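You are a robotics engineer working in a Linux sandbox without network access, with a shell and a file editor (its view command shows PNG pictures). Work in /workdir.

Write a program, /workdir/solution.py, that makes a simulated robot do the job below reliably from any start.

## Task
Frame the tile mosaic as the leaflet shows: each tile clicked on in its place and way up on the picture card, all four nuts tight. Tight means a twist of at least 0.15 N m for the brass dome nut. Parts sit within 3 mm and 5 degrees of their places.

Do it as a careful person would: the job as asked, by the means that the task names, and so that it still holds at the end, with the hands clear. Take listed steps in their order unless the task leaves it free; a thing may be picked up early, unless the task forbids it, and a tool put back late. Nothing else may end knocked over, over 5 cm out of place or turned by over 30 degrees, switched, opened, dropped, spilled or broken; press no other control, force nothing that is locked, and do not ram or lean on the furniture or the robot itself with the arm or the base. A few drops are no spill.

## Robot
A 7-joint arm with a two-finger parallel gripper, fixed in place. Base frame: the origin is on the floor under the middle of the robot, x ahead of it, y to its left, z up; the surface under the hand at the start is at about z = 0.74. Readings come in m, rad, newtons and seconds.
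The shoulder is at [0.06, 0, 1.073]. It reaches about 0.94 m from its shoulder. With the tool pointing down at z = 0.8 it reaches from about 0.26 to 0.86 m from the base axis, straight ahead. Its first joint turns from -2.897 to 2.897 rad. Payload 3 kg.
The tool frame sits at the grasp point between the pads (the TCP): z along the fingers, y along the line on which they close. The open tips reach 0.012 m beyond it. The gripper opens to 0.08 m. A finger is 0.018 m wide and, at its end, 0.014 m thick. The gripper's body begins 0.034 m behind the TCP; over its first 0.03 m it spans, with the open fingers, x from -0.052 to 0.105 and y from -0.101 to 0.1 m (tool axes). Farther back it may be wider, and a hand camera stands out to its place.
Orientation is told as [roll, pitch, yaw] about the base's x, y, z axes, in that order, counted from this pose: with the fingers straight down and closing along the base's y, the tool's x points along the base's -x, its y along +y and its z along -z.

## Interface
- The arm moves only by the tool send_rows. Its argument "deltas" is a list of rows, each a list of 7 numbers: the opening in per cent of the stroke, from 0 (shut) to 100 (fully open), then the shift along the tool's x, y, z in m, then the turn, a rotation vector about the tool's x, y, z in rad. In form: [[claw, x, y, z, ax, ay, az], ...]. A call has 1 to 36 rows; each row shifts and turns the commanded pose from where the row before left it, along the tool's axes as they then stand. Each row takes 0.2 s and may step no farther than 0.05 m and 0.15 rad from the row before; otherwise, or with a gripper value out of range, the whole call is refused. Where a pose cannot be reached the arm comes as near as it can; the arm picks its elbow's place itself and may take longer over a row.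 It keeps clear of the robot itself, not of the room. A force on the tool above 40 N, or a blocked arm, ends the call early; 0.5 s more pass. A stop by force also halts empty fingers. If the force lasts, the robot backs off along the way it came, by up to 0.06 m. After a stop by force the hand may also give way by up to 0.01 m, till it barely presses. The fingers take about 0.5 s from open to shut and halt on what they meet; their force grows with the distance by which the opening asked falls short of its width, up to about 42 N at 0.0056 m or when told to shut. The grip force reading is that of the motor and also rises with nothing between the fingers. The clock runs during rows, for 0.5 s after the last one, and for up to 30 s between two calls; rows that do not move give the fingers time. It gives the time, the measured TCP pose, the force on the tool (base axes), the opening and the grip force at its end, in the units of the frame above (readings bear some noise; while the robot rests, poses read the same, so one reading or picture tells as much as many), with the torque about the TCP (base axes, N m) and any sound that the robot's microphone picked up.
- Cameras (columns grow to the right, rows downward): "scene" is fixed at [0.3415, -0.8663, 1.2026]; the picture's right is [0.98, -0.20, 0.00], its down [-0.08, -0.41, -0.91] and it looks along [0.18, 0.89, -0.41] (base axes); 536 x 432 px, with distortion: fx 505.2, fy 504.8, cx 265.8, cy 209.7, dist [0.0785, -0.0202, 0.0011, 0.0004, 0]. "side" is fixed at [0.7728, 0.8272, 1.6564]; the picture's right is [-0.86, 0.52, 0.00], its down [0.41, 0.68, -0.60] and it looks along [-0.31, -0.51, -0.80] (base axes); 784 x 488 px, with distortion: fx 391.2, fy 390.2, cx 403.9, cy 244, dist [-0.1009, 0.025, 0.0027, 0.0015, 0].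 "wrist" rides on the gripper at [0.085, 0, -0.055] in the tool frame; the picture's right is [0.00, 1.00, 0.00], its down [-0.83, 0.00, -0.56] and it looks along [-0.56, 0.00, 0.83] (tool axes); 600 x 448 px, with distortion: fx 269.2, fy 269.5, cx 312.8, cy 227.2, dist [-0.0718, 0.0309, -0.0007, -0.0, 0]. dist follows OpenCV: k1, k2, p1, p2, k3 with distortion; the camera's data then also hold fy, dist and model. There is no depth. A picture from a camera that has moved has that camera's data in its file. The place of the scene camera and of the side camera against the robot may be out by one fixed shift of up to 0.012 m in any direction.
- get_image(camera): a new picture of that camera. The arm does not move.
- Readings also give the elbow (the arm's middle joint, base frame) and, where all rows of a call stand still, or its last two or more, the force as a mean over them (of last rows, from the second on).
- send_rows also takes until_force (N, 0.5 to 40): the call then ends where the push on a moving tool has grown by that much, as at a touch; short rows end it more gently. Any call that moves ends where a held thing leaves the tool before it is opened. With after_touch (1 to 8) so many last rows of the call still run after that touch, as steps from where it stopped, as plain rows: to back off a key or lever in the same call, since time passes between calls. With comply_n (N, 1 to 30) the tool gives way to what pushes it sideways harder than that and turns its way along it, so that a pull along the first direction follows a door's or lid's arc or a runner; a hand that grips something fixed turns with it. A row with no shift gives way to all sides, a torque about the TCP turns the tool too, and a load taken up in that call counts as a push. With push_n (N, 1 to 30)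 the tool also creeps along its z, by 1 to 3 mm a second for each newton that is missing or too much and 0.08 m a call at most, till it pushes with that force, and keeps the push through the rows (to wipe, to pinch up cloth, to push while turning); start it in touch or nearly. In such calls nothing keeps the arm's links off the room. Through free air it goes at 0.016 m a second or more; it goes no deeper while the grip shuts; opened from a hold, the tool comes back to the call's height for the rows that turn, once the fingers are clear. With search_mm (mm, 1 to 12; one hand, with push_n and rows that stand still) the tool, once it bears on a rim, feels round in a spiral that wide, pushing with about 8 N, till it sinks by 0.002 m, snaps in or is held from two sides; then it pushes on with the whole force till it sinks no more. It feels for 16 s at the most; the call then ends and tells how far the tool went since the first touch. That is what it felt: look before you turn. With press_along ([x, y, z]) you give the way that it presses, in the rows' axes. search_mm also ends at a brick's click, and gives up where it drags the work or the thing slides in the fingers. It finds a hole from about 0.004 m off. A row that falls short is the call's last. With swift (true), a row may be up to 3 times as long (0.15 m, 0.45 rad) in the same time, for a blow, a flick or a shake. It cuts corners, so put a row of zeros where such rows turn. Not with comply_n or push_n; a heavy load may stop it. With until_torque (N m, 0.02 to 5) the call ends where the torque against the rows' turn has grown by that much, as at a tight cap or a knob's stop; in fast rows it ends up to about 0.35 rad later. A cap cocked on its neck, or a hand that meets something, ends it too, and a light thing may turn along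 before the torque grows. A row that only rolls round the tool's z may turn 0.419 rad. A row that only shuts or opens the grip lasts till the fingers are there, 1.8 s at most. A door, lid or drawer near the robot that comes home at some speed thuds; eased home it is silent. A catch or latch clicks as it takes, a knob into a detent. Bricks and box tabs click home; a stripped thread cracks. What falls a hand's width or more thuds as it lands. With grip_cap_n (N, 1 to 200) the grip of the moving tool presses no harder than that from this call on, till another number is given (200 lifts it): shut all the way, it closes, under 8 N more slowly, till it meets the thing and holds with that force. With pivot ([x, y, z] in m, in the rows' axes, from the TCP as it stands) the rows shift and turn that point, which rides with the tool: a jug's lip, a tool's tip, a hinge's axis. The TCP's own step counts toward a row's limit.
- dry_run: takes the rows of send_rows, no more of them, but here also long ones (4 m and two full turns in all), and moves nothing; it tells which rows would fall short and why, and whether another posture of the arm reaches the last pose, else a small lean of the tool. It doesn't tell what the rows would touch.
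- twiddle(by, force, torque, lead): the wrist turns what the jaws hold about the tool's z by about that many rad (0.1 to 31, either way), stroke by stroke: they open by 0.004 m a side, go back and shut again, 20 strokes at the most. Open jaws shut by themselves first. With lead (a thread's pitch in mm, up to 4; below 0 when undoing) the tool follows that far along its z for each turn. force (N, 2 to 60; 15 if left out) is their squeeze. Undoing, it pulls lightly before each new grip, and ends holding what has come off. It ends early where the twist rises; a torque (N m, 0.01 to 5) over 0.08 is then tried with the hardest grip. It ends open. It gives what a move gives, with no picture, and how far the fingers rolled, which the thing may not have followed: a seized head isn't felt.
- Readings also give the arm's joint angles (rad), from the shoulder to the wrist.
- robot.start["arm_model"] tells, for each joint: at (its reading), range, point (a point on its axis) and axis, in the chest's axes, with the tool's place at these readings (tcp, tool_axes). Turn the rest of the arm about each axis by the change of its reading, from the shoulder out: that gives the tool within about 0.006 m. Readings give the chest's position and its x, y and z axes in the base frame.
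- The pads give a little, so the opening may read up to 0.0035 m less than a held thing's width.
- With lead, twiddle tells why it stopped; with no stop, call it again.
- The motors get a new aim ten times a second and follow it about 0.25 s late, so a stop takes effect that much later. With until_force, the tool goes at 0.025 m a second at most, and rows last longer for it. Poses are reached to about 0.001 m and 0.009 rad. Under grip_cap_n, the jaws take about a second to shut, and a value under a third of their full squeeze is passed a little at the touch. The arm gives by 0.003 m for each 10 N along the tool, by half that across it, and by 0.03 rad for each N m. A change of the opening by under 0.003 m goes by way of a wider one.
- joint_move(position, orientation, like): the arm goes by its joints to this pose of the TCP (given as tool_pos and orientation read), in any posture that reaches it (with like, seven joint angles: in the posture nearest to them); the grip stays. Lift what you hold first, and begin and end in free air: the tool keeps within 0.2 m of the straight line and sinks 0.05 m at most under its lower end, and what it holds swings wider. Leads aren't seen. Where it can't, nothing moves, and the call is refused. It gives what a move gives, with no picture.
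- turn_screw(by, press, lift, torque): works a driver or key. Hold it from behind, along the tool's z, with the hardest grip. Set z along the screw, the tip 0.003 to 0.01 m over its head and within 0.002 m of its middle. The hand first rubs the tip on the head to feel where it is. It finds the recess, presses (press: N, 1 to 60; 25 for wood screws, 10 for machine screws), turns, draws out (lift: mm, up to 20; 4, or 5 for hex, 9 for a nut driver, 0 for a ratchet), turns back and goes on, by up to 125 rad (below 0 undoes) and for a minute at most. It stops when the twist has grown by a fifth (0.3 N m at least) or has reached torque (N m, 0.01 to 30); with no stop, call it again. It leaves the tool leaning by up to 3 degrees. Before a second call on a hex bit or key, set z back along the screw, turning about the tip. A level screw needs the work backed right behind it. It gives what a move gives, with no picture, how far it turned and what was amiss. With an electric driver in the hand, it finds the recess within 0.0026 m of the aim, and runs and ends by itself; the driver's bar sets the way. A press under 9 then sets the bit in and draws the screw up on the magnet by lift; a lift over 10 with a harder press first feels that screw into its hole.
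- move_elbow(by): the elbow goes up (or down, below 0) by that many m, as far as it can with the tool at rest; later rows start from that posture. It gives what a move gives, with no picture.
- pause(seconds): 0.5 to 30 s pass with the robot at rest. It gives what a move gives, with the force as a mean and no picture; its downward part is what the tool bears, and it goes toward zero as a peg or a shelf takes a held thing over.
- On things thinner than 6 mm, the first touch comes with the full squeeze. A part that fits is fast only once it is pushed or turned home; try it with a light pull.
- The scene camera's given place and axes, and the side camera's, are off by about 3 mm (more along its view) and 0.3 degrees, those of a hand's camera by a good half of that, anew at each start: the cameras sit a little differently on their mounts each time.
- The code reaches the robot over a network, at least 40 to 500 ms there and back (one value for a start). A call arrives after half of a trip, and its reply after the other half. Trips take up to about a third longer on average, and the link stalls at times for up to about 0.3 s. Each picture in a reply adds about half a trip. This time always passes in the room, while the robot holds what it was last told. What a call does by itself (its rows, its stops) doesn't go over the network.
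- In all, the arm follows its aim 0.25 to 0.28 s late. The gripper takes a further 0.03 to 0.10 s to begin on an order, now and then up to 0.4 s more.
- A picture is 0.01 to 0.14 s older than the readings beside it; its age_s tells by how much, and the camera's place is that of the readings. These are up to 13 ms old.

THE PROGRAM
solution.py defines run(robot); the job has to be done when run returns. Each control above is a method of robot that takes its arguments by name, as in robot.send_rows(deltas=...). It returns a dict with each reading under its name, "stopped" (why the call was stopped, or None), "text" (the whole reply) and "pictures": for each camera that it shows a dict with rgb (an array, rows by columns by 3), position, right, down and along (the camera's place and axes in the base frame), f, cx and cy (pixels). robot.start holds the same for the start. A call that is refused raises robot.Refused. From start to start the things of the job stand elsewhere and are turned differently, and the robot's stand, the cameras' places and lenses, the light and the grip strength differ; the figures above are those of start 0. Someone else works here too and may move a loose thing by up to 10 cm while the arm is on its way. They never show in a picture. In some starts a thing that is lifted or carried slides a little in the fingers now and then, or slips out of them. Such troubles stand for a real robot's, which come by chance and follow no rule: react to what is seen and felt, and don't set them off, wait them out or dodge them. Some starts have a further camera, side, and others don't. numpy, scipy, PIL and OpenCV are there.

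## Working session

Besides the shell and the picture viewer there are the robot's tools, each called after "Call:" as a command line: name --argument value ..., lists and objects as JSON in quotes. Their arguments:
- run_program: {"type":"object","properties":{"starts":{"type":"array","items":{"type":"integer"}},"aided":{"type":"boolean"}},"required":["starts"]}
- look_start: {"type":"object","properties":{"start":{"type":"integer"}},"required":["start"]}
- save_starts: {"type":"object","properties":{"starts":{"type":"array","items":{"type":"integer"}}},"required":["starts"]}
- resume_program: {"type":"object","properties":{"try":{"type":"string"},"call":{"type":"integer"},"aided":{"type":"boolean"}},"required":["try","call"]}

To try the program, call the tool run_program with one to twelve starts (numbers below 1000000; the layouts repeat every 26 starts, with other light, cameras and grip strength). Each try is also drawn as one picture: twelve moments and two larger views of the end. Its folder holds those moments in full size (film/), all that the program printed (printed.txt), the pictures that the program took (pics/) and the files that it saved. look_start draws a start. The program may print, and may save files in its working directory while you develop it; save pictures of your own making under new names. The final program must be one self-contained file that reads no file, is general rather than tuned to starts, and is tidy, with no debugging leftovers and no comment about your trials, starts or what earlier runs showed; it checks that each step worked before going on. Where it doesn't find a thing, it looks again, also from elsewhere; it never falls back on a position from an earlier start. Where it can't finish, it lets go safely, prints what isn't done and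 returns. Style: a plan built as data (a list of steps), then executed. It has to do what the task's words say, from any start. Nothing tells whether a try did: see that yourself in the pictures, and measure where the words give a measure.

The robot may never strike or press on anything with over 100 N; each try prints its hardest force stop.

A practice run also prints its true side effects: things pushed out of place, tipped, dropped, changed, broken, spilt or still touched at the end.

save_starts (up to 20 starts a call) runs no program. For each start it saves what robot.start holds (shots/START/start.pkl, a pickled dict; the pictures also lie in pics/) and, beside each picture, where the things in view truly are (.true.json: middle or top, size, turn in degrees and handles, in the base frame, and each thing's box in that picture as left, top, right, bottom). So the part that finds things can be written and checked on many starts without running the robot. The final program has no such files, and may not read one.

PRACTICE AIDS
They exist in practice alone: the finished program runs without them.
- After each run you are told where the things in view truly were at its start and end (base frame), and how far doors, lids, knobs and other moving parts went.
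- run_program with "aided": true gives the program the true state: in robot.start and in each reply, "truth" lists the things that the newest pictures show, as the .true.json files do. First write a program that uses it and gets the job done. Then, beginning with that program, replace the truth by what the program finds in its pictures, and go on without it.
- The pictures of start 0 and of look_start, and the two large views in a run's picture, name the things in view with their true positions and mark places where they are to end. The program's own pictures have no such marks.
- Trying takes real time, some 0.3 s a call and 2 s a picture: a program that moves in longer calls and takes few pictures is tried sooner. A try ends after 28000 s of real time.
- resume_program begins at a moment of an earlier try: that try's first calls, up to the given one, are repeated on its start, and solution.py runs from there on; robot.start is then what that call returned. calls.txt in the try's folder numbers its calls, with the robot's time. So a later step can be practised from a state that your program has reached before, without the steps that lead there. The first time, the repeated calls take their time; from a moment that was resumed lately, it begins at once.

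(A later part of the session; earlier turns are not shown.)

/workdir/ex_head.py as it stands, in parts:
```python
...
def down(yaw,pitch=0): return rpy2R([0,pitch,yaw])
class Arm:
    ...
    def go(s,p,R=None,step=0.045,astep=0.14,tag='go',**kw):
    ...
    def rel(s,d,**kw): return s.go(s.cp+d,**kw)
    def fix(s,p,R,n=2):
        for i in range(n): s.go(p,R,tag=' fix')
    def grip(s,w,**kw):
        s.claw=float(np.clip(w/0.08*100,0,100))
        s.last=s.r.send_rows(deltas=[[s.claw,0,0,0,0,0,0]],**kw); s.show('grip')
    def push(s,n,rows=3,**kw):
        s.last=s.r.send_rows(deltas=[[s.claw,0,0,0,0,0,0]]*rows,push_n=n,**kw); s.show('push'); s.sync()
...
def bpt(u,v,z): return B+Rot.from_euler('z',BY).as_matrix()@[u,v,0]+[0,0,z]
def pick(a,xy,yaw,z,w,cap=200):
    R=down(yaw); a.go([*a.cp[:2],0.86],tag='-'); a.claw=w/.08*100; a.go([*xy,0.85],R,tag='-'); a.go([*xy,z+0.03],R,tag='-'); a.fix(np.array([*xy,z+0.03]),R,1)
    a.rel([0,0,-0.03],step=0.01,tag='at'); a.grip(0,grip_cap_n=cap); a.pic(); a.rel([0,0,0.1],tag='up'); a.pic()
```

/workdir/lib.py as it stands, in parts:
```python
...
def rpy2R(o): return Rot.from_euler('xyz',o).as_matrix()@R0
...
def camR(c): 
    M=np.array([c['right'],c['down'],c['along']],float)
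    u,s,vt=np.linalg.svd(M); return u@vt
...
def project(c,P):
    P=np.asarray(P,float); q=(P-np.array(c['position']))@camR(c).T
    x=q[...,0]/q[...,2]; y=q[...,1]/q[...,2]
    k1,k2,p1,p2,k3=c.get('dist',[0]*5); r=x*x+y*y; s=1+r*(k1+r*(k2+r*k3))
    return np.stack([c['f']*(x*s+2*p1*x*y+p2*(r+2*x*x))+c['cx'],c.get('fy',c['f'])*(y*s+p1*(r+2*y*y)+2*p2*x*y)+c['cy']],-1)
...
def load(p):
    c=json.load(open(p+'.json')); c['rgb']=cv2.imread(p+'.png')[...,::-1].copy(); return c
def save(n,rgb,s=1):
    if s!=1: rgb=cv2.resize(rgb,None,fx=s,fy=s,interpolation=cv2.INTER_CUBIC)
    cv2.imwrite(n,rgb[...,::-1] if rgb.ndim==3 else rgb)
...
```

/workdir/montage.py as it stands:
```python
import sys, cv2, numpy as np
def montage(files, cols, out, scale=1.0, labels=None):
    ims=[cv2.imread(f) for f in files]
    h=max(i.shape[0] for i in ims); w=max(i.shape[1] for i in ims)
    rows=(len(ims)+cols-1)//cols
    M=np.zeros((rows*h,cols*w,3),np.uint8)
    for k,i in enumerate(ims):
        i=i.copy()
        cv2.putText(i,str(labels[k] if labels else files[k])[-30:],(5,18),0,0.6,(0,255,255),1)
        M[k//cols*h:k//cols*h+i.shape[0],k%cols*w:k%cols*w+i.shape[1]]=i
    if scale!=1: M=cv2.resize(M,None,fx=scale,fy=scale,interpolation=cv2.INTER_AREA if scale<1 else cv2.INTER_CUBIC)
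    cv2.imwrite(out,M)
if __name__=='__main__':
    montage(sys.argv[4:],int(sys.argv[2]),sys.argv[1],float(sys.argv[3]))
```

Call:
run_program --starts '[1,2,5,15,17,18]'

```text
start 1: the program ran to its end; ended at 13 s after 12 calls; force stops 0; side effects: none; picture: runs/007_start1/film.png
truly, at the start (base frame, m): long frame rail middle [0.307, 0.218, 0.75], turned -89.0 degrees; short frame rail middle [0.558, 0.339, 0.75], turned 4.0 degrees; long frame rail middle [0.372, 0.016, 0.75], turned -94.0 degrees; short frame rail middle [0.522, -0.148, 0.75], turned -1.0 degrees; brass dome nut middle [0.291, 0.452, 0.747], turned -59.0 degrees; brass dome nut middle [0.443, 0.5, 0.747], turned -47.0 degrees; brass dome nut middle [0.297, -0.092, 0.747], turned 177.0 degrees; brass dome nut middle [0.367, -0.419, 0.747], turned 121.0 degrees; red poured tile middle [0.66, -0.277, 0.746], turned -136.0 degrees; orange poured tile middle [0.595, 0.512, 0.746], turned 8.0 degrees; yellow poured tile middle [0.514, -0.414, 0.746], turned -167.0 degrees; green poured tile middle [0.402, 0.361, 0.746], turned -65.0 degrees; teal poured tile middle [0.532, 0.413, 0.746], turned -49.0 degrees; purple poured tile middle [0.325, -0.24, 0.746], turned -106.0 degrees; pink poured tile middle [0.364, 0.51, 0.746], turned -37.0 degrees; white poured tile middle [0.529, -0.318, 0.746], turned 106.0 degrees
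truly, at the end (base frame, m): long frame rail middle [0.307, 0.218, 0.75], turned -89.0 degrees; short frame rail middle [0.558, 0.339, 0.75], turned 4.0 degrees; long frame rail middle [0.372, 0.016, 0.75], turned -94.0 degrees; short frame rail middle [0.522, -0.148, 0.75], turned -1.0 degrees; brass dome nut middle [0.291, 0.452, 0.747], turned -59.0 degrees; brass dome nut middle [0.443, 0.5, 0.747], turned -47.0 degrees; brass dome nut middle [0.297, -0.092, 0.747], turned 177.0 degrees; brass dome nut middle [0.367, -0.419, 0.747], turned 121.0 degrees; red poured tile middle [0.66, -0.277, 0.746], turned -136.0 degrees; orange poured tile middle [0.595, 0.512, 0.746], turned 8.0 degrees; yellow poured tile middle [0.514, -0.414, 0.746], turned -167.0 degrees; green poured tile middle [0.402, 0.361, 0.746], turned -65.0 degrees; teal poured tile middle [0.532, 0.413, 0.746], turned -49.0 degrees; purple poured tile middle [0.325, -0.24, 0.746], turned -106.0 degrees; pink poured tile middle [0.364, 0.51, 0.746], turned -37.0 degrees; white poured tile middle [0.529, -0.318, 0.746], turned 106.0 degrees

start 2: the program ran to its end; ended at 17 s after 12 calls; force stops 0; side effects: none; picture: runs/007_start2/film.png
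truly, at the start (base frame, m): long frame rail middle [0.348, -0.236, 0.75], turned -136.0 degrees; short frame rail middle [0.721, -0.231, 0.75], turned -42.0 degrees; long frame rail middle [0.413, -0.24, 0.75], turned -134.0 degrees; short frame rail middle [0.249, -0.549, 0.75], turned -144.0 degrees; brass dome nut middle [0.606, -0.032, 0.747], turned 180.0 degrees; brass dome nut middle [0.765, 0.037, 0.747], turned 51.0 degrees; brass dome nut middle [0.213, -0.467, 0.747], turned 67.0 degrees; brass dome nut middle [0.271, -0.43, 0.747], turned 120.0 degrees; red poured tile middle [0.343, -0.731, 0.746], turned -67.0 degrees; orange poured tile middle [0.735, -0.125, 0.746], turned 27.0 degrees; yellow poured tile middle [0.117, -0.464, 0.746], turned -64.0 degrees; green poured tile middle [0.785, -0.039, 0.746], turned 169.0 degrees; teal poured tile middle [0.793, -0.198, 0.746], turned -73.0 degrees; purple poured tile middle [0.057, -0.618, 0.746], turned 85.0 degrees; pink poured tile middle [0.844, -0.099, 0.746], turned -110.0 degrees; white poured tile middle [0.128, -0.676, 0.746], turned 26.0 degrees
truly, at the end (base frame, m): long frame rail middle [0.348, -0.236, 0.75], turned -136.0 degrees; short frame rail middle [0.721, -0.231, 0.75], turned -42.0 degrees; long frame rail middle [0.413, -0.24, 0.75], turned -134.0 degrees; short frame rail middle [0.249, -0.549, 0.75], turned -144.0 degrees; brass dome nut middle [0.606, -0.032, 0.747], turned 180.0 degrees; brass dome nut middle [0.765, 0.037, 0.747], turned 51.0 degrees; brass dome nut middle [0.213, -0.467, 0.747], turned 67.0 degrees; brass dome nut middle [0.271, -0.43, 0.747], turned 120.0 degrees; red poured tile middle [0.343, -0.731, 0.746], turned -67.0 degrees; orange poured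 tile middle [0.735, -0.125, 0.746], turned 27.0 degrees; yellow poured tile middle [0.117, -0.464, 0.746], turned -64.0 degrees; green poured tile middle [0.785, -0.039, 0.746], turned 169.0 degrees; teal poured tile middle [0.793, -0.198, 0.746], turned -73.0 degrees; purple poured tile middle [0.057, -0.618, 0.746], turned 85.0 degrees; pink poured tile middle [0.844, -0.099, 0.746], turned -110.0 degrees; white poured tile middle [0.128, -0.676, 0.746], turned 26.0 degrees

start 5: the program ran to its end; ended at 15 s after 12 calls; force stops 0; side effects: none; picture: runs/007_start5/film.png
truly, at the start (base frame, m): long frame rail middle [0.402, 0.162, 0.75], turned -48.0 degrees; short frame rail middle [0.437, 0.496, 0.75], turned 54.0 degrees; long frame rail middle [0.497, 0.162, 0.75], turned -40.0 degrees; short frame rail middle [0.775, 0.144, 0.75], turned 41.0 degrees; brass dome nut middle [0.161, 0.538, 0.747], turned -161.0 degrees; brass dome nut middle [0.331, 0.38, 0.747], turned 39.0 degrees; brass dome nut middle [0.655, -0.012, 0.747], turned 56.0 degrees; brass dome nut middle [0.778, -0.062, 0.747], turned 155.0 degrees; red poured tile middle [0.873, 0.111, 0.746], turned -43.0 degrees; orange poured tile middle [0.246, 0.473, 0.746], turned 114.0 degrees; yellow poured tile middle [0.935, 0.002, 0.746], turned 57.0 degrees; green poured tile middle [0.216, 0.371, 0.746], turned 33.0 degrees; teal poured tile middle [0.263, 0.743, 0.746], turned 20.0 degrees; purple poured tile middle [0.671, -0.09, 0.746], turned -114.0 degrees; pink poured tile middle [0.336, 0.659, 0.746], turned 82.0 degrees; white poured tile middle [0.836, 0.032, 0.746], turned 172.0 degrees
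truly, at the end (base frame, m): long frame rail middle [0.402, 0.162, 0.75], turned -48.0 degrees; short frame rail middle [0.437, 0.496, 0.75], turned 54.0 degrees; long frame rail middle [0.497, 0.162, 0.75], turned -40.0 degrees; short frame rail middle [0.775, 0.144, 0.75], turned 41.0 degrees; brass dome nut middle [0.161, 0.538, 0.747], turned -161.0 degrees; brass dome nut middle [0.331, 0.38, 0.747], turned 39.0 degrees; brass dome nut middle [0.655, -0.012, 0.747], turned 56.0 degrees; brass dome nut middle [0.778, -0.062, 0.747], turned 155.0 degrees; red poured tile middle [0.873, 0.111, 0.746], turned -43.0 degrees; orange poured tile middle [0.246, 0.473, 0.746], turned 114.0 degrees; yellow poured tile middle [0.935, 0.002, 0.746], turned 57.0 degrees; green poured tile middle [0.216, 0.371, 0.746], turned 33.0 degrees; teal poured tile middle [0.263, 0.743, 0.746], turned 20.0 degrees; purple poured tile middle [0.671, -0.09, 0.746], turned -114.0 degrees; pink poured tile middle [0.336, 0.659, 0.746], turned 82.0 degrees; white poured tile middle [0.836, 0.032, 0.746], turned 172.0 degrees

start 15: the program ran to its end; ended at 14 s after 12 calls; force stops 0; side effects: none; picture: runs/007_start15/film.png
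truly, at the start (base frame, m): long frame rail middle [0.46, 0.116, 0.75], turned -85.0 degrees; short frame rail middle [0.682, 0.337, 0.75], turned -6.0 degrees; long frame rail middle [0.538, 0.066, 0.75], turned 92.0 degrees; short frame rail middle [0.67, -0.132, 0.75], turned 5.0 degrees; brass dome nut middle [0.671, 0.408, 0.747], turned 51.0 degrees; brass dome nut middle [0.66, 0.596, 0.747], turned -114.0 degrees; brass dome nut middle [0.63, -0.302, 0.747], turned 58.0 degrees; brass dome nut middle [0.579, -0.311, 0.747], turned 169.0 degrees; red poured tile middle [0.733, -0.22, 0.746], turned 14.0 degrees; orange poured tile middle [0.758, 0.471, 0.746], turned 161.0 degrees; yellow poured tile middle [0.795, -0.337, 0.746], turned 88.0 degrees; green poured tile middle [0.587, 0.427, 0.746], turned -26.0 degrees; teal poured tile middle [0.558, 0.636, 0.746], turned 152.0 degrees; purple poured tile middle [0.51, -0.208, 0.746], turned -142.0 degrees; pink poured tile middle [0.507, 0.512, 0.746], turned -10.0 degrees; white poured tile middle [0.561, -0.399, 0.746], turned 5.0 degrees
truly, at the end (base frame, m): long frame rail middle [0.46, 0.116, 0.75], turned -85.0 degrees; short frame rail middle [0.682, 0.337, 0.75], turned -6.0 degrees; long frame rail middle [0.538, 0.066, 0.75], turned 92.0 degrees; short frame rail middle [0.67, -0.132, 0.75], turned 5.0 degrees; brass dome nut middle [0.671, 0.408, 0.747], turned 51.0 degrees; brass dome nut middle [0.66, 0.596, 0.747], turned -114.0 degrees; brass dome nut middle [0.63, -0.302, 0.747], turned 58.0 degrees; brass dome nut middle [0.579, -0.311, 0.747], turned 169.0 degrees; red poured tile middle [0.733, -0.22, 0.746], turned 14.0 degrees; orange poured tile middle [0.758, 0.471,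 0.746], turned 161.0 degrees; yellow poured tile middle [0.795, -0.337, 0.746], turned 88.0 degrees; green poured tile middle [0.587, 0.427, 0.746], turned -26.0 degrees; teal poured tile middle [0.558, 0.636, 0.746], turned 152.0 degrees; purple poured tile middle [0.51, -0.208, 0.746], turned -142.0 degrees; pink poured tile middle [0.507, 0.512, 0.746], turned -10.0 degrees; white poured tile middle [0.561, -0.399, 0.746], turned 5.0 degrees

start 17: the program ran to its end; ended at 13 s after 12 calls; force stops 0; side effects: none; picture: runs/007_start17/film.png
truly, at the start (base frame, m): long frame rail middle [0.179, 0.312, 0.75], turned -45.0 degrees; short frame rail middle [0.238, 0.638, 0.75], turned 47.0 degrees; long frame rail middle [0.292, 0.289, 0.75], turned -51.0 degrees; short frame rail middle [0.542, 0.276, 0.75], turned 45.0 degrees; brass dome nut middle [0.274, 0.759, 0.747], turned -114.0 degrees; brass dome nut middle [0.092, 0.486, 0.747], turned 70.0 degrees; brass dome nut middle [0.51, 0.155, 0.747], turned 167.0 degrees; brass dome nut middle [0.517, 0.096, 0.747], turned -36.0 degrees; red poured tile middle [0.67, 0.263, 0.746], turned 122.0 degrees; orange poured tile middle [0.141, 0.701, 0.746], turned -176.0 degrees; yellow poured tile middle [0.624, 0.154, 0.746], turned -167.0 degrees; green poured tile middle [0.064, 0.764, 0.746], turned -102.0 degrees; teal poured tile middle [0.105, 0.596, 0.746], turned 118.0 degrees; purple poured tile middle [0.467, 0.032, 0.746], turned 105.0 degrees; pink poured tile middle [-0.079, 0.601, 0.746], turned -35.0 degrees; white poured tile middle [0.678, -0.009, 0.746], turned 176.0 degrees
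truly, at the end (base frame, m): long frame rail middle [0.179, 0.312, 0.75], turned -45.0 degrees; short frame rail middle [0.238, 0.638, 0.75], turned 47.0 degrees; long frame rail middle [0.292, 0.289, 0.75], turned -51.0 degrees; short frame rail middle [0.542, 0.276, 0.75], turned 45.0 degrees; brass dome nut middle [0.274, 0.759, 0.747], turned -114.0 degrees; brass dome nut middle [0.092, 0.486, 0.747], turned 70.0 degrees; brass dome nut middle [0.51, 0.155, 0.747], turned 167.0 degrees; brass dome nut middle [0.517, 0.096, 0.747], turned -36.0 degrees; red poured tile middle [0.67, 0.263, 0.746], turned 122.0 degrees; orange poured tile middle [0.141, 0.701, 0.746], turned -176.0 degrees; yellow poured tile middle [0.624, 0.154, 0.746], turned -167.0 degrees; green poured tile middle [0.064, 0.764, 0.746], turned -102.0 degrees; teal poured tile middle [0.105, 0.596, 0.746], turned 118.0 degrees; purple poured tile middle [0.467, 0.032, 0.746], turned 105.0 degrees; pink poured tile middle [-0.079, 0.601, 0.746], turned -35.0 degrees; white poured tile middle [0.678, -0.009, 0.746], turned 176.0 degrees

start 18: the program ran to its end; ended at 15 s after 12 calls; force stops 0; side effects: none; picture: runs/007_start18/film.png
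truly, at the start (base frame, m): long frame rail middle [0.46, 0.06, 0.75], turned -90.0 degrees; short frame rail middle [0.683, 0.326, 0.75], turned -3.0 degrees; long frame rail middle [0.526, -0.019, 0.75], turned -94.0 degrees; short frame rail middle [0.698, -0.194, 0.75], turned 8.0 degrees; brass dome nut middle [0.425, 0.451, 0.747], turned 39.0 degrees; brass dome nut middle [0.545, 0.252, 0.747], turned 113.0 degrees; brass dome nut middle [0.696, -0.312, 0.747], turned -155.0 degrees; brass dome nut middle [0.784, -0.256, 0.747], turned -150.0 degrees; red poured tile middle [0.814, -0.44, 0.746], turned -150.0 degrees; orange poured tile middle [0.449, 0.3, 0.746], turned 74.0 degrees; yellow poured tile middle [0.762, -0.339, 0.746], turned -147.0 degrees; green poured tile middle [0.505, 0.392, 0.746], turned 111.0 degrees; teal poured tile middle [0.648, 0.588, 0.746], turned -112.0 degrees; purple poured tile middle [0.476, -0.313, 0.746], turned 82.0 degrees; pink poured tile middle [0.608, 0.468, 0.746], turned -147.0 degrees; white poured tile middle [0.645, -0.384, 0.746], turned -18.0 degrees
truly, at the end (base frame, m): long frame rail middle [0.46, 0.06, 0.75], turned -90.0 degrees; short frame rail middle [0.683, 0.326, 0.75], turned -3.0 degrees; long frame rail middle [0.526, -0.019, 0.75], turned -94.0 degrees; short frame rail middle [0.698, -0.194, 0.75], turned 8.0 degrees; brass dome nut middle [0.425, 0.451, 0.747], turned 39.0 degrees; brass dome nut middle [0.545, 0.252, 0.747], turned 113.0 degrees; brass dome nut middle [0.696, -0.312, 0.747], turned -155.0 degrees; brass dome nut middle [0.784, -0.256, 0.747], turned -150.0 degrees; red poured tile middle [0.814, -0.44, 0.746], turned -150.0 degrees; orange poured tile middle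 [0.449, 0.3, 0.746], turned 74.0 degrees; yellow poured tile middle [0.762, -0.339, 0.746], turned -147.0 degrees; green poured tile middle [0.505, 0.392, 0.746], turned 111.0 degrees; teal poured tile middle [0.648, 0.588, 0.746], turned -112.0 degrees; purple poured tile middle [0.476, -0.313, 0.746], turned 82.0 degrees; pink poured tile middle [0.608, 0.468, 0.746], turned -147.0 degrees; white poured tile middle [0.645, -0.384, 0.746], turned -18.0 degrees
```

```bash
cd /workdir; ls runs; python3 - <<'E'
from lib import *
import glob
np.set_printoptions(precision=1,suppress=True,linewidth=200)
Rn=np.array([[0,1,0],[-0.827,0,-0.5621],[-0.5621,0,0.827]])
rows=[]
for f in sorted(glob.glob('runs/*/data.pkl')):
    D=pickle.load(open(f,'rb')); print(f)
    for tag,r,c in D:
        R=rpy2R(r['orientation'])
        print((np.array(c['position'])-r['tool_pos']-R@[0.085,0,-0.055])*1e3,Rot.from_matrix(camR(c).T@Rn@R.T).as_rotvec()*1e3)
    rows.append(np.hstack([d[2]['rgb'] for d in D]))
save('v/a.png',np.vstack(rows[:4]),0.8)
E
```

```text
003_start0
004_start0
005_start0
006_start0
007_start1
007_start15
007_start17
007_start18
007_start2
007_start5
runs/007_start1/data.pkl
[-0.1 -1.2  0.1] [ 1.3  0.7 -0.3]
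[ 0.1 -1.4 -0. ] [-0.2  1.3  0. ]
[-0.5 -1.2  0.2] [-0.3 -0.6  2.2]
[ 0.1 -1.1 -0.3] [ 0.3 -0.5 -0.4]
runs/007_start15/data.pkl
[ 1.1 -1.  -0.1] [-0.3 -1.7  0. ]
[ 1.3 -1.  -0. ] [-1.5 -0.9 -0.5]
[ 1.1 -1.  -0.2] [-1.3 -1.7  1.3]
[ 1.5 -1.  -0.1] [-1.  -1.1 -0.7]
runs/007_start17/data.pkl
[ 0.   1.1 -0.2] [-0.4  0.2  1.2]
[-0.1  1.2 -0.1] [0.  0.4 0.9]
[0.2 1.  0.2] [0.6 1.3 0.5]
[0.1 1.  0.3] [0.6 1.6 0.6]
runs/007_start18/data.pkl
[-0.2  1.  -0.3] [ 1.5 -0.7 -1. ]
[ 0.1  1.6 -0.2] [-0.3  1.  -1.8]
[-0.3  1.4  0.1] [ 0.  -0.2 -1. ]
[-0.1  1.2 -0.2] [ 1.2 -0.2 -0.8]
runs/007_start2/data.pkl
[-1.2 -0.9 -0. ] [ 0.  -0.3  0.3]
[-1.3 -1.3 -0.1] [-0.4  0.5  0.9]
[-1.3 -1.1 -0.1] [ 1.1 -0.6 -0.6]
[-0.9 -1.2 -0.3] [ 1.5  0.4 -0.2]
runs/007_start5/data.pkl
[ 1.1 -0.3 -0. ] [ 1.4 -0.4 -0.9]
[ 1.  -0.3 -0.1] [ 1.  -1.  -0.6]
[ 1.  -0.4 -0.2] [ 1.4  0.7 -0.9]
[ 1.  -0.1  0.1] [ 0.2  0.4 -0.9]
```

View /workdir/v/a.png

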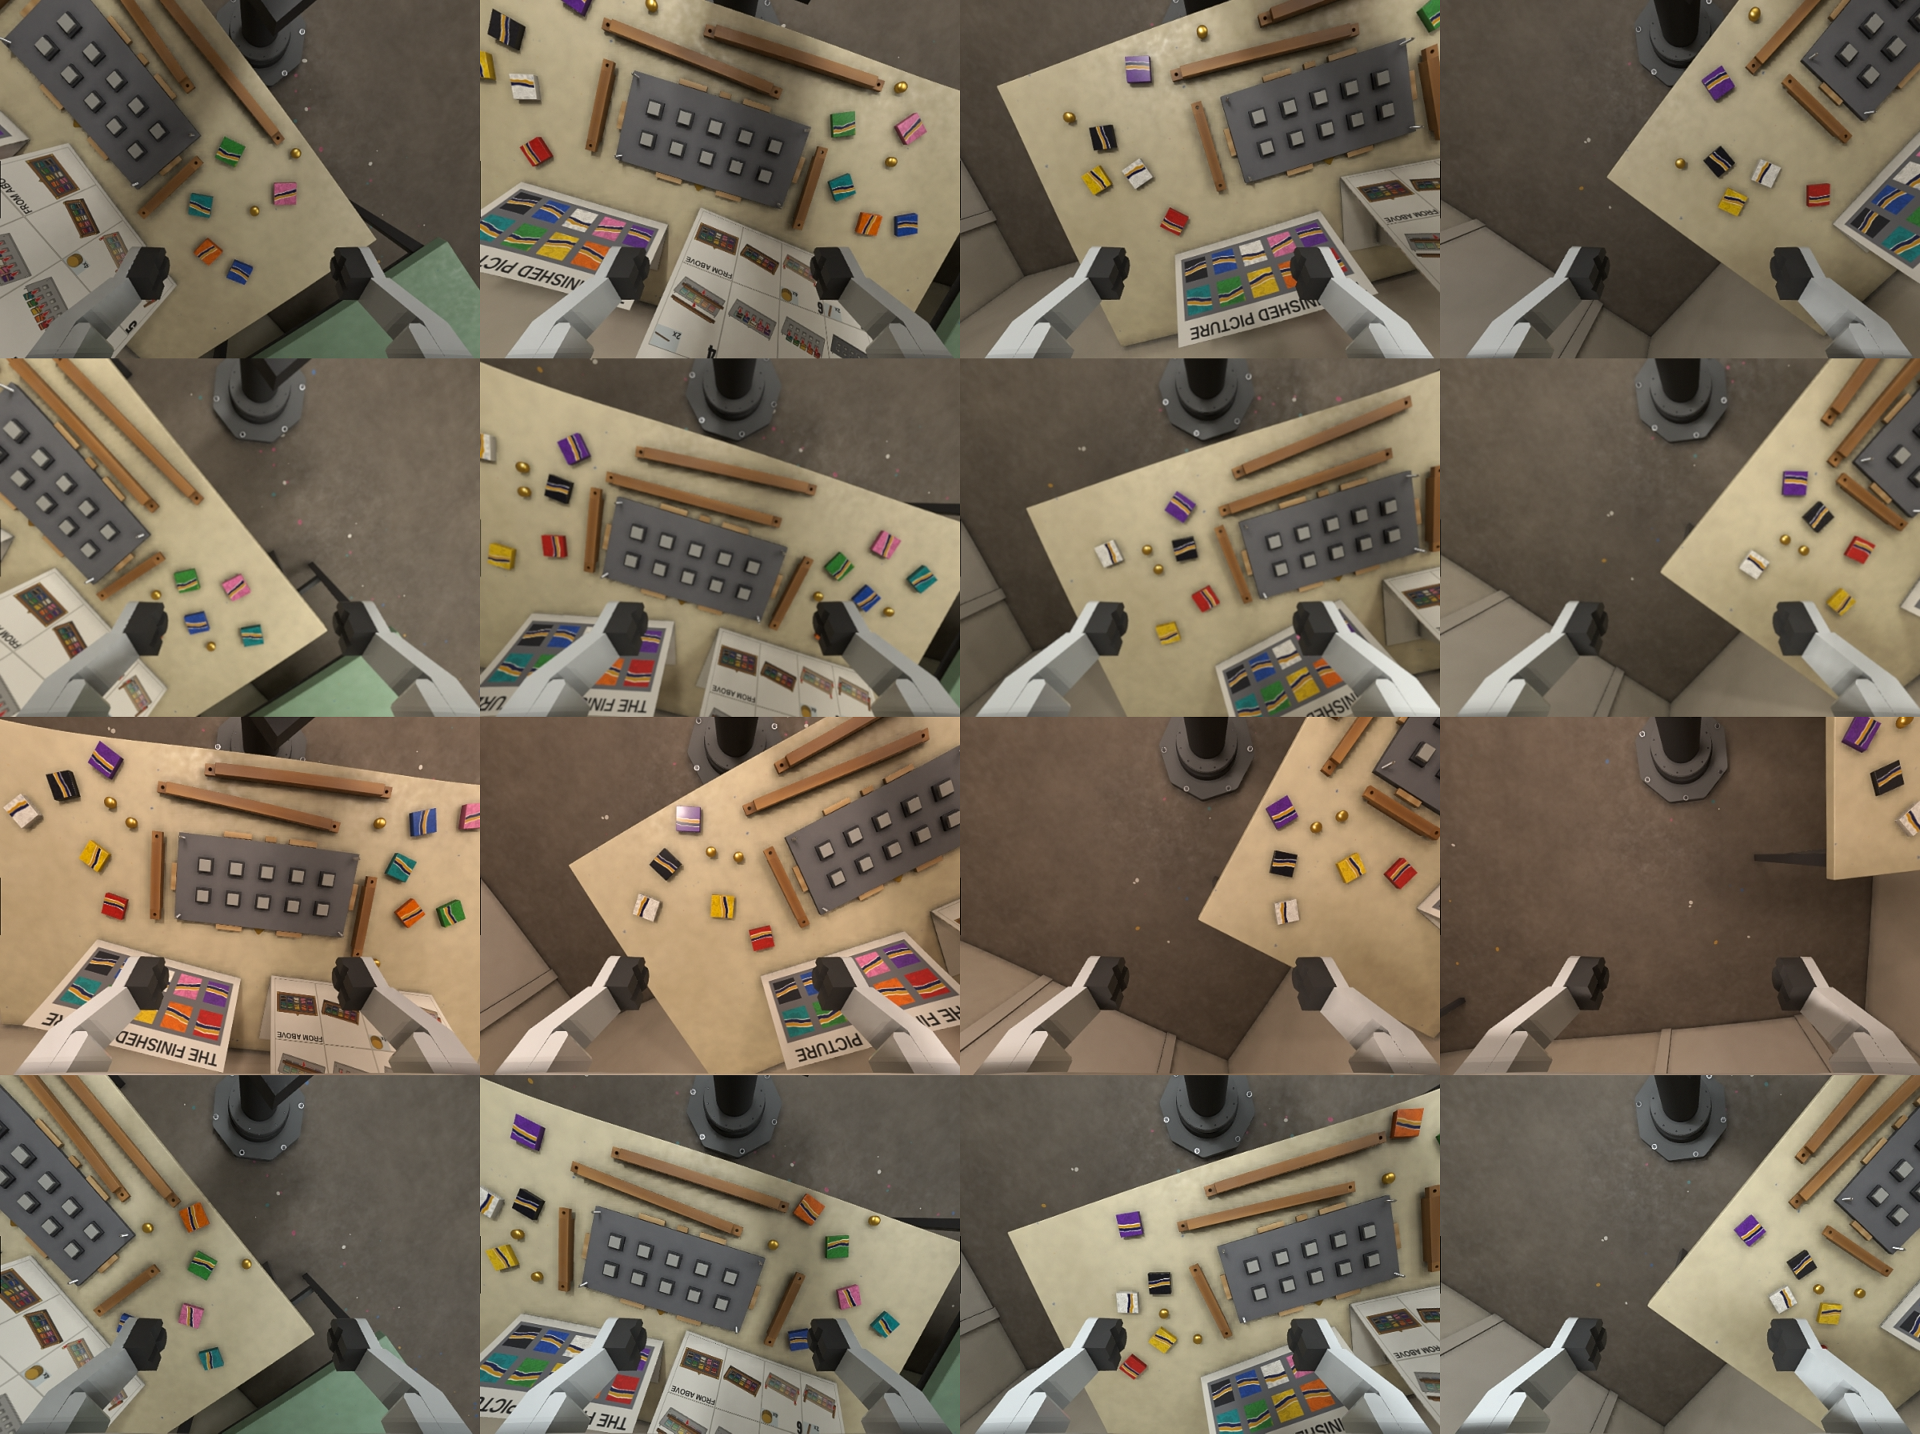

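```bash
cd /workdir
cat ex_head.py > solution.py; cat >> solution.py <<'E'
def run(robot):
    import sys
    sys.stdout=open('log.txt','w',buffering=1)
    a=Arm(robot)
    print({k:(type(v),len(v)) for k,v in robot.start.items() if k=='truth'})
    def tr(n):
        r=robot.get_image(camera='wrist'); t=r['truth']; t=t['things'] if isinstance(t,dict) else t
        print('TRUTH',[{k:v for k,v in x.items() if k not in('box','size')} for x in t if n in x['name']])
    pick(a,(0.485,0.423),np.radians(94),0.757,0.07)
    p=bpt(0.066,0.033,0.757+0.024+0.003); R=down(0)
    a.go(p+[0,0,0.07],R,tag='-'); a.go(p+[0,0,.015],R,tag='-'); a.fix(p+[0,0,.015],R,3); a.rel([0,0,-.015],tag='above')
    for n in (5,10,14,18,22,26,30): a.push(n,rows=8)
    tr('green')
    for n in (3,6,10,15): a.rel([0,0,.006],step=.0005,until_force=n,tag='pull')
    tr('green')
    a.push(5,rows=3,search_mm=3); a.push(28,rows=15)
    a.grip(0.0525); a.grip(0.062); tr('green')
    for n in (4,8,14,20,30): a.rel([0,.012,0],step=.001,until_force=n,tag='side')
    a.rel([0,-.006,0],tag='-'); a.rel([0,0,0.03],tag='-'); tr('green')
    a.grip(0); a.go(bpt(0.066,0.033,0.787),R,tag='-')
    for n in (10,20,28): a.push(n,rows=10)
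    a.rel([0,0,0.03],tag='-'); tr('green')
E
```

```text
(no output)
```

Call:
run_program --starts '[0]' --aided true

```text
start 0: the program ran to its end; ended at 80 s after 48 calls; force stops 1, the hardest at 41 N; side effects: none; picture: runs/008_start0/film.png
truly, at the start (base frame, m): long frame rail middle [0.423, 0.177, 0.75], turned -90.0 degrees; short frame rail middle [0.634, 0.407, 0.75], turned -6.0 degrees; long frame rail middle [0.472, 0.104, 0.75], turned -88.0 degrees; short frame rail middle [0.676, -0.102, 0.75], turned -8.0 degrees; brass dome nut middle [0.393, 0.599, 0.747], turned -141.0 degrees; brass dome nut middle [0.412, 0.55, 0.747], turned 152.0 degrees; brass dome nut middle [0.424, -0.22, 0.747], turned 51.0 degrees; brass dome nut middle [0.522, -0.273, 0.747], turned -130.0 degrees; red poured tile middle [0.601, -0.4, 0.746], turned 86.0 degrees; orange poured tile middle [0.638, 0.5, 0.746], turned 60.0 degrees; yellow poured tile middle [0.629, -0.263, 0.746], turned -139.0 degrees; green poured tile middle [0.485, 0.423, 0.746], turned 4.0 degrees; teal poured tile middle [0.624, 0.662, 0.746], turned 58.0 degrees; purple poured tile middle [0.492, -0.153, 0.746], turned -62.0 degrees; pink poured tile middle [0.517, 0.626, 0.746], turned -124.0 degrees; white poured tile middle [0.432, -0.35, 0.746], turned -155.0 degrees
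truly, at the end (base frame, m): long frame rail middle [0.423, 0.177, 0.75], turned -90.0 degrees; short frame rail middle [0.634, 0.407, 0.75], turned -6.0 degrees; long frame rail middle [0.472, 0.104, 0.75], turned -88.0 degrees; short frame rail middle [0.676, -0.102, 0.75], turned -8.0 degrees; brass dome nut middle [0.393, 0.599, 0.747], turned -141.0 degrees; brass dome nut middle [0.412, 0.55, 0.747], turned 152.0 degrees; brass dome nut middle [0.424, -0.22, 0.747], turned 51.0 degrees; brass dome nut middle [0.522, -0.273, 0.747], turned -130.0 degrees; red poured tile middle [0.601, -0.4, 0.746], turned 86.0 degrees; orange poured tile middle [0.638, 0.5, 0.746], turned 60.0 degrees; yellow poured tile middle [0.629, -0.263, 0.746], turned -139.0 degrees; green poured tile middle [0.659, 0.085, 0.764], turned -90.0 degrees; teal poured tile middle [0.624, 0.662, 0.746], turned 58.0 degrees; purple poured tile middle [0.492, -0.153, 0.746], turned -62.0 degrees; pink poured tile middle [0.517, 0.626, 0.746], turned -124.0 degrees; white poured tile middle [0.432, -0.35, 0.746], turned -155.0 degrees
```

```bash
cd /workdir; d=$(ls -d runs/* | tail -1); echo $d; grep -v "^ fix\|^go\|^at\|^up" $d/log.txt | awk '!/^-/ || /heard/' | sed -E "s/ e \[[^]]*\] \[[^]]*\]//; s/the force on the tool changed.*now l[a-z]*//; s/ M \[[^]]*\]//"
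```

```text
runs/008_start0
{'truth': (<class 'list'>, 16)}
grip t 9.2 p [0.4846, 0.4224, 0.7554] F [0.2, -0.6, 0.0] w 0.049 g 41.6  
above t 18.2 p [0.6571, 0.085, 0.7844] F [-0.7, 0.1, -0.2] w 0.049 g 41.8  
push t 20.4 p [0.6569, 0.0849, 0.7735] F [-0.7, -1.4, 3.6] w 0.049 g 42.1  {'heard': 'snap'}
push t 22.6 p [0.6569, 0.085, 0.7734] F [-2.6, -3.2, 8.5] w 0.049 g 41.7  
push t 24.9 p [0.657, 0.085, 0.7734] F [-4.4, -3.3, 12.1] w 0.049 g 42.4  
push t 27.1 p [0.657, 0.085, 0.7734] F [-4.9, -3.6, 17.3] w 0.049 g 42.3  
push t 29.3 p [0.6572, 0.0851, 0.7734] F [-7.8, -4.6, 20.8] w 0.049 g 41.7  
push t 31.5 p [0.6573, 0.0851, 0.7734] F [-8.5, -4.5, 25.0] w 0.049 g 42.1  
push t 33.7 p [0.6574, 0.0851, 0.7734] F [-11.7, -4.8, 30.1] w 0.049 g 42.6  
TRUTH [{'name': 'green poured tile', 'centre': [0.658, 0.085, 0.764], 'yaw': -90.0, 'tilt': 0, 'foot_top_z': [0.758, 0.77]}]
pull t 34.8 p [0.6572, 0.0851, 0.7734] F [-0.4, -2.2, 2.4] w 0.049 g 42.4 stopped in row 2:  on the ro 
pull t 38.0 p [0.6564, 0.0861, 0.7808] F [-0.2, -0.1, -0.3] w 0.049 g 41.8  {'heard': 'pop'}
pull t 41.2 p [0.6564, 0.0857, 0.7871] F [0.5, -0.4, -0.1] w 0.049 g 42.3  
pull t 44.5 p [0.6564, 0.0853, 0.7927] F [-0.6, 0.0, 0.3] w 0.049 g 42.5  
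TRUTH [{'name': 'green poured tile', 'centre': [0.657, 0.086, 0.783], 'yaw': -90.0, 'tilt': 1, 'foot_top_z': [0.777, 0.79]}]
push t 48.3 p [0.6564, 0.0849, 0.7733] F [-0.9, -1.1, 0.9] w 0.049 g 41.5 stopped in row 3: it sank and bears again, or is held from two sides; the commanded pose is now the measured o {'the tool went since the first touch': [-0.0002, -0.0003, -0.0008], 'heard': 'snap'}
push t 51.9 p [0.6578, 0.085, 0.7734] F [-9.8, -2.7, 27.5] w 0.049 g 41.7  
grip t 54.1 p [0.6581, 0.0851, 0.7733] F [-0.3, -0.6, -0.5] w 0.0524 g 0.0  
grip t 55.1 p [0.6581, 0.0851, 0.7734] F [-0.1, 0.1, 0.2] w 0.0626 g 0.1  
TRUTH [{'name': 'green poured tile', 'centre': [0.659, 0.085, 0.764], 'yaw': -90.0, 'tilt': 0, 'foot_top_z': [0.758, 0.77]}]
side t 56.5 p [0.6568, 0.0854, 0.7643] F [-0.6, 0.1, 2.2] w 0.0626 g 0.1 stopped in row 3:  on the ro 
side t 58.9 p [0.6566, 0.0888, 0.7645] F [-0.6, -1.7, 0.1] w 0.0618 g 0.0 stopped in row 9:  on the ro 
side t 61.6 p [0.6565, 0.089, 0.7646] F [-0.2, -4.3, -0.2] w 0.0616 g 0.1 stopped in row 10:  on the r 
side t 64.6 p [0.6565, 0.0906, 0.7649] F [-3.5, -22.5, 2.2] w 0.0602 g 0.1  {'heard': 'pop'}
side t 67.1 p [0.6563, 0.0889, 0.7651] F [-0.5, -7.0, 0.7] w 0.0628 g 0.1 stopped in row 10: the force on the tool passed its limit at 41 N (the readings are from after the stop); the  
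TRUTH [{'name': 'green poured tile', 'centre': [0.659, 0.085, 0.764], 'yaw': -90.0, 'tilt': 0, 'foot_top_z': [0.758, 0.77]}]
grip t 70.6 p [0.6557, 0.0856, 0.795] F [-0.2, 0.7, -0.5] w 0.0 g 31.5  
push t 74.0 p [0.6582, 0.0839, 0.7825] F [-2.0, -1.4, 10.4] w 0.0 g 31.7  {'heard': 'snap'}
push t 76.7 p [0.6583, 0.0839, 0.7824] F [-7.4, -1.7, 20.6] w 0.0 g 31.2  
push t 79.3 p [0.6583, 0.0839, 0.7824] F [-9.5, -3.1, 28.1] w 0.0 g 31.4  
TRUTH [{'name': 'green poured tile', 'centre': [0.659, 0.085, 0.764], 'yaw': -90.0, 'tilt': 0, 'foot_top_z': [0.758, 0.77]}]
```

```bash
cd /workdir
python3 - <<'E'
from lib import *
import glob
np.set_printoptions(precision=2,suppress=True,linewidth=200)
P=np.array([[0.40,0.0,.74],[0.42,-0.1,.74],[0.40,0.45,.74],[0.56,0.5,.74],[0.55,-0.1,.74],[0.75,0.2,.74],[0.75,0.0,.74],[.47,-.26,.74],[.51,.32,.74]])
for f in sorted(glob.glob('runs/00[346]_start0/pics/*wrist.png'))[::4]:
    c=load(f[:-4]); uv=project(c,P); q=(P-c['position'])@camR(c).T
    ok=(uv[:,0]>10)&(uv[:,0]<590)&(uv[:,1]>10)&(uv[:,1]<290)&(q[:,2]>0)
    if ok.sum()<2: continue
    v=np.median([c['rgb'][int(y)-2:int(y)+3,int(x)-2:int(x)+3].reshape(-1,3).mean(0) for x,y in uv[ok]],0); l=np.log(v)
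    print(f[5:8],f[-13:-10],v.round(),np.array([l[0]-l[1],l[1]-l[2]]))
E
```

```text
003 000 [187. 150. 115.] [0.22 0.27]
003 038 [207. 181. 144.] [0.13 0.23]
004 003 [177. 153. 118.] [0.15 0.26]
006 033 [193. 169. 133.] [0.13 0.24]
```

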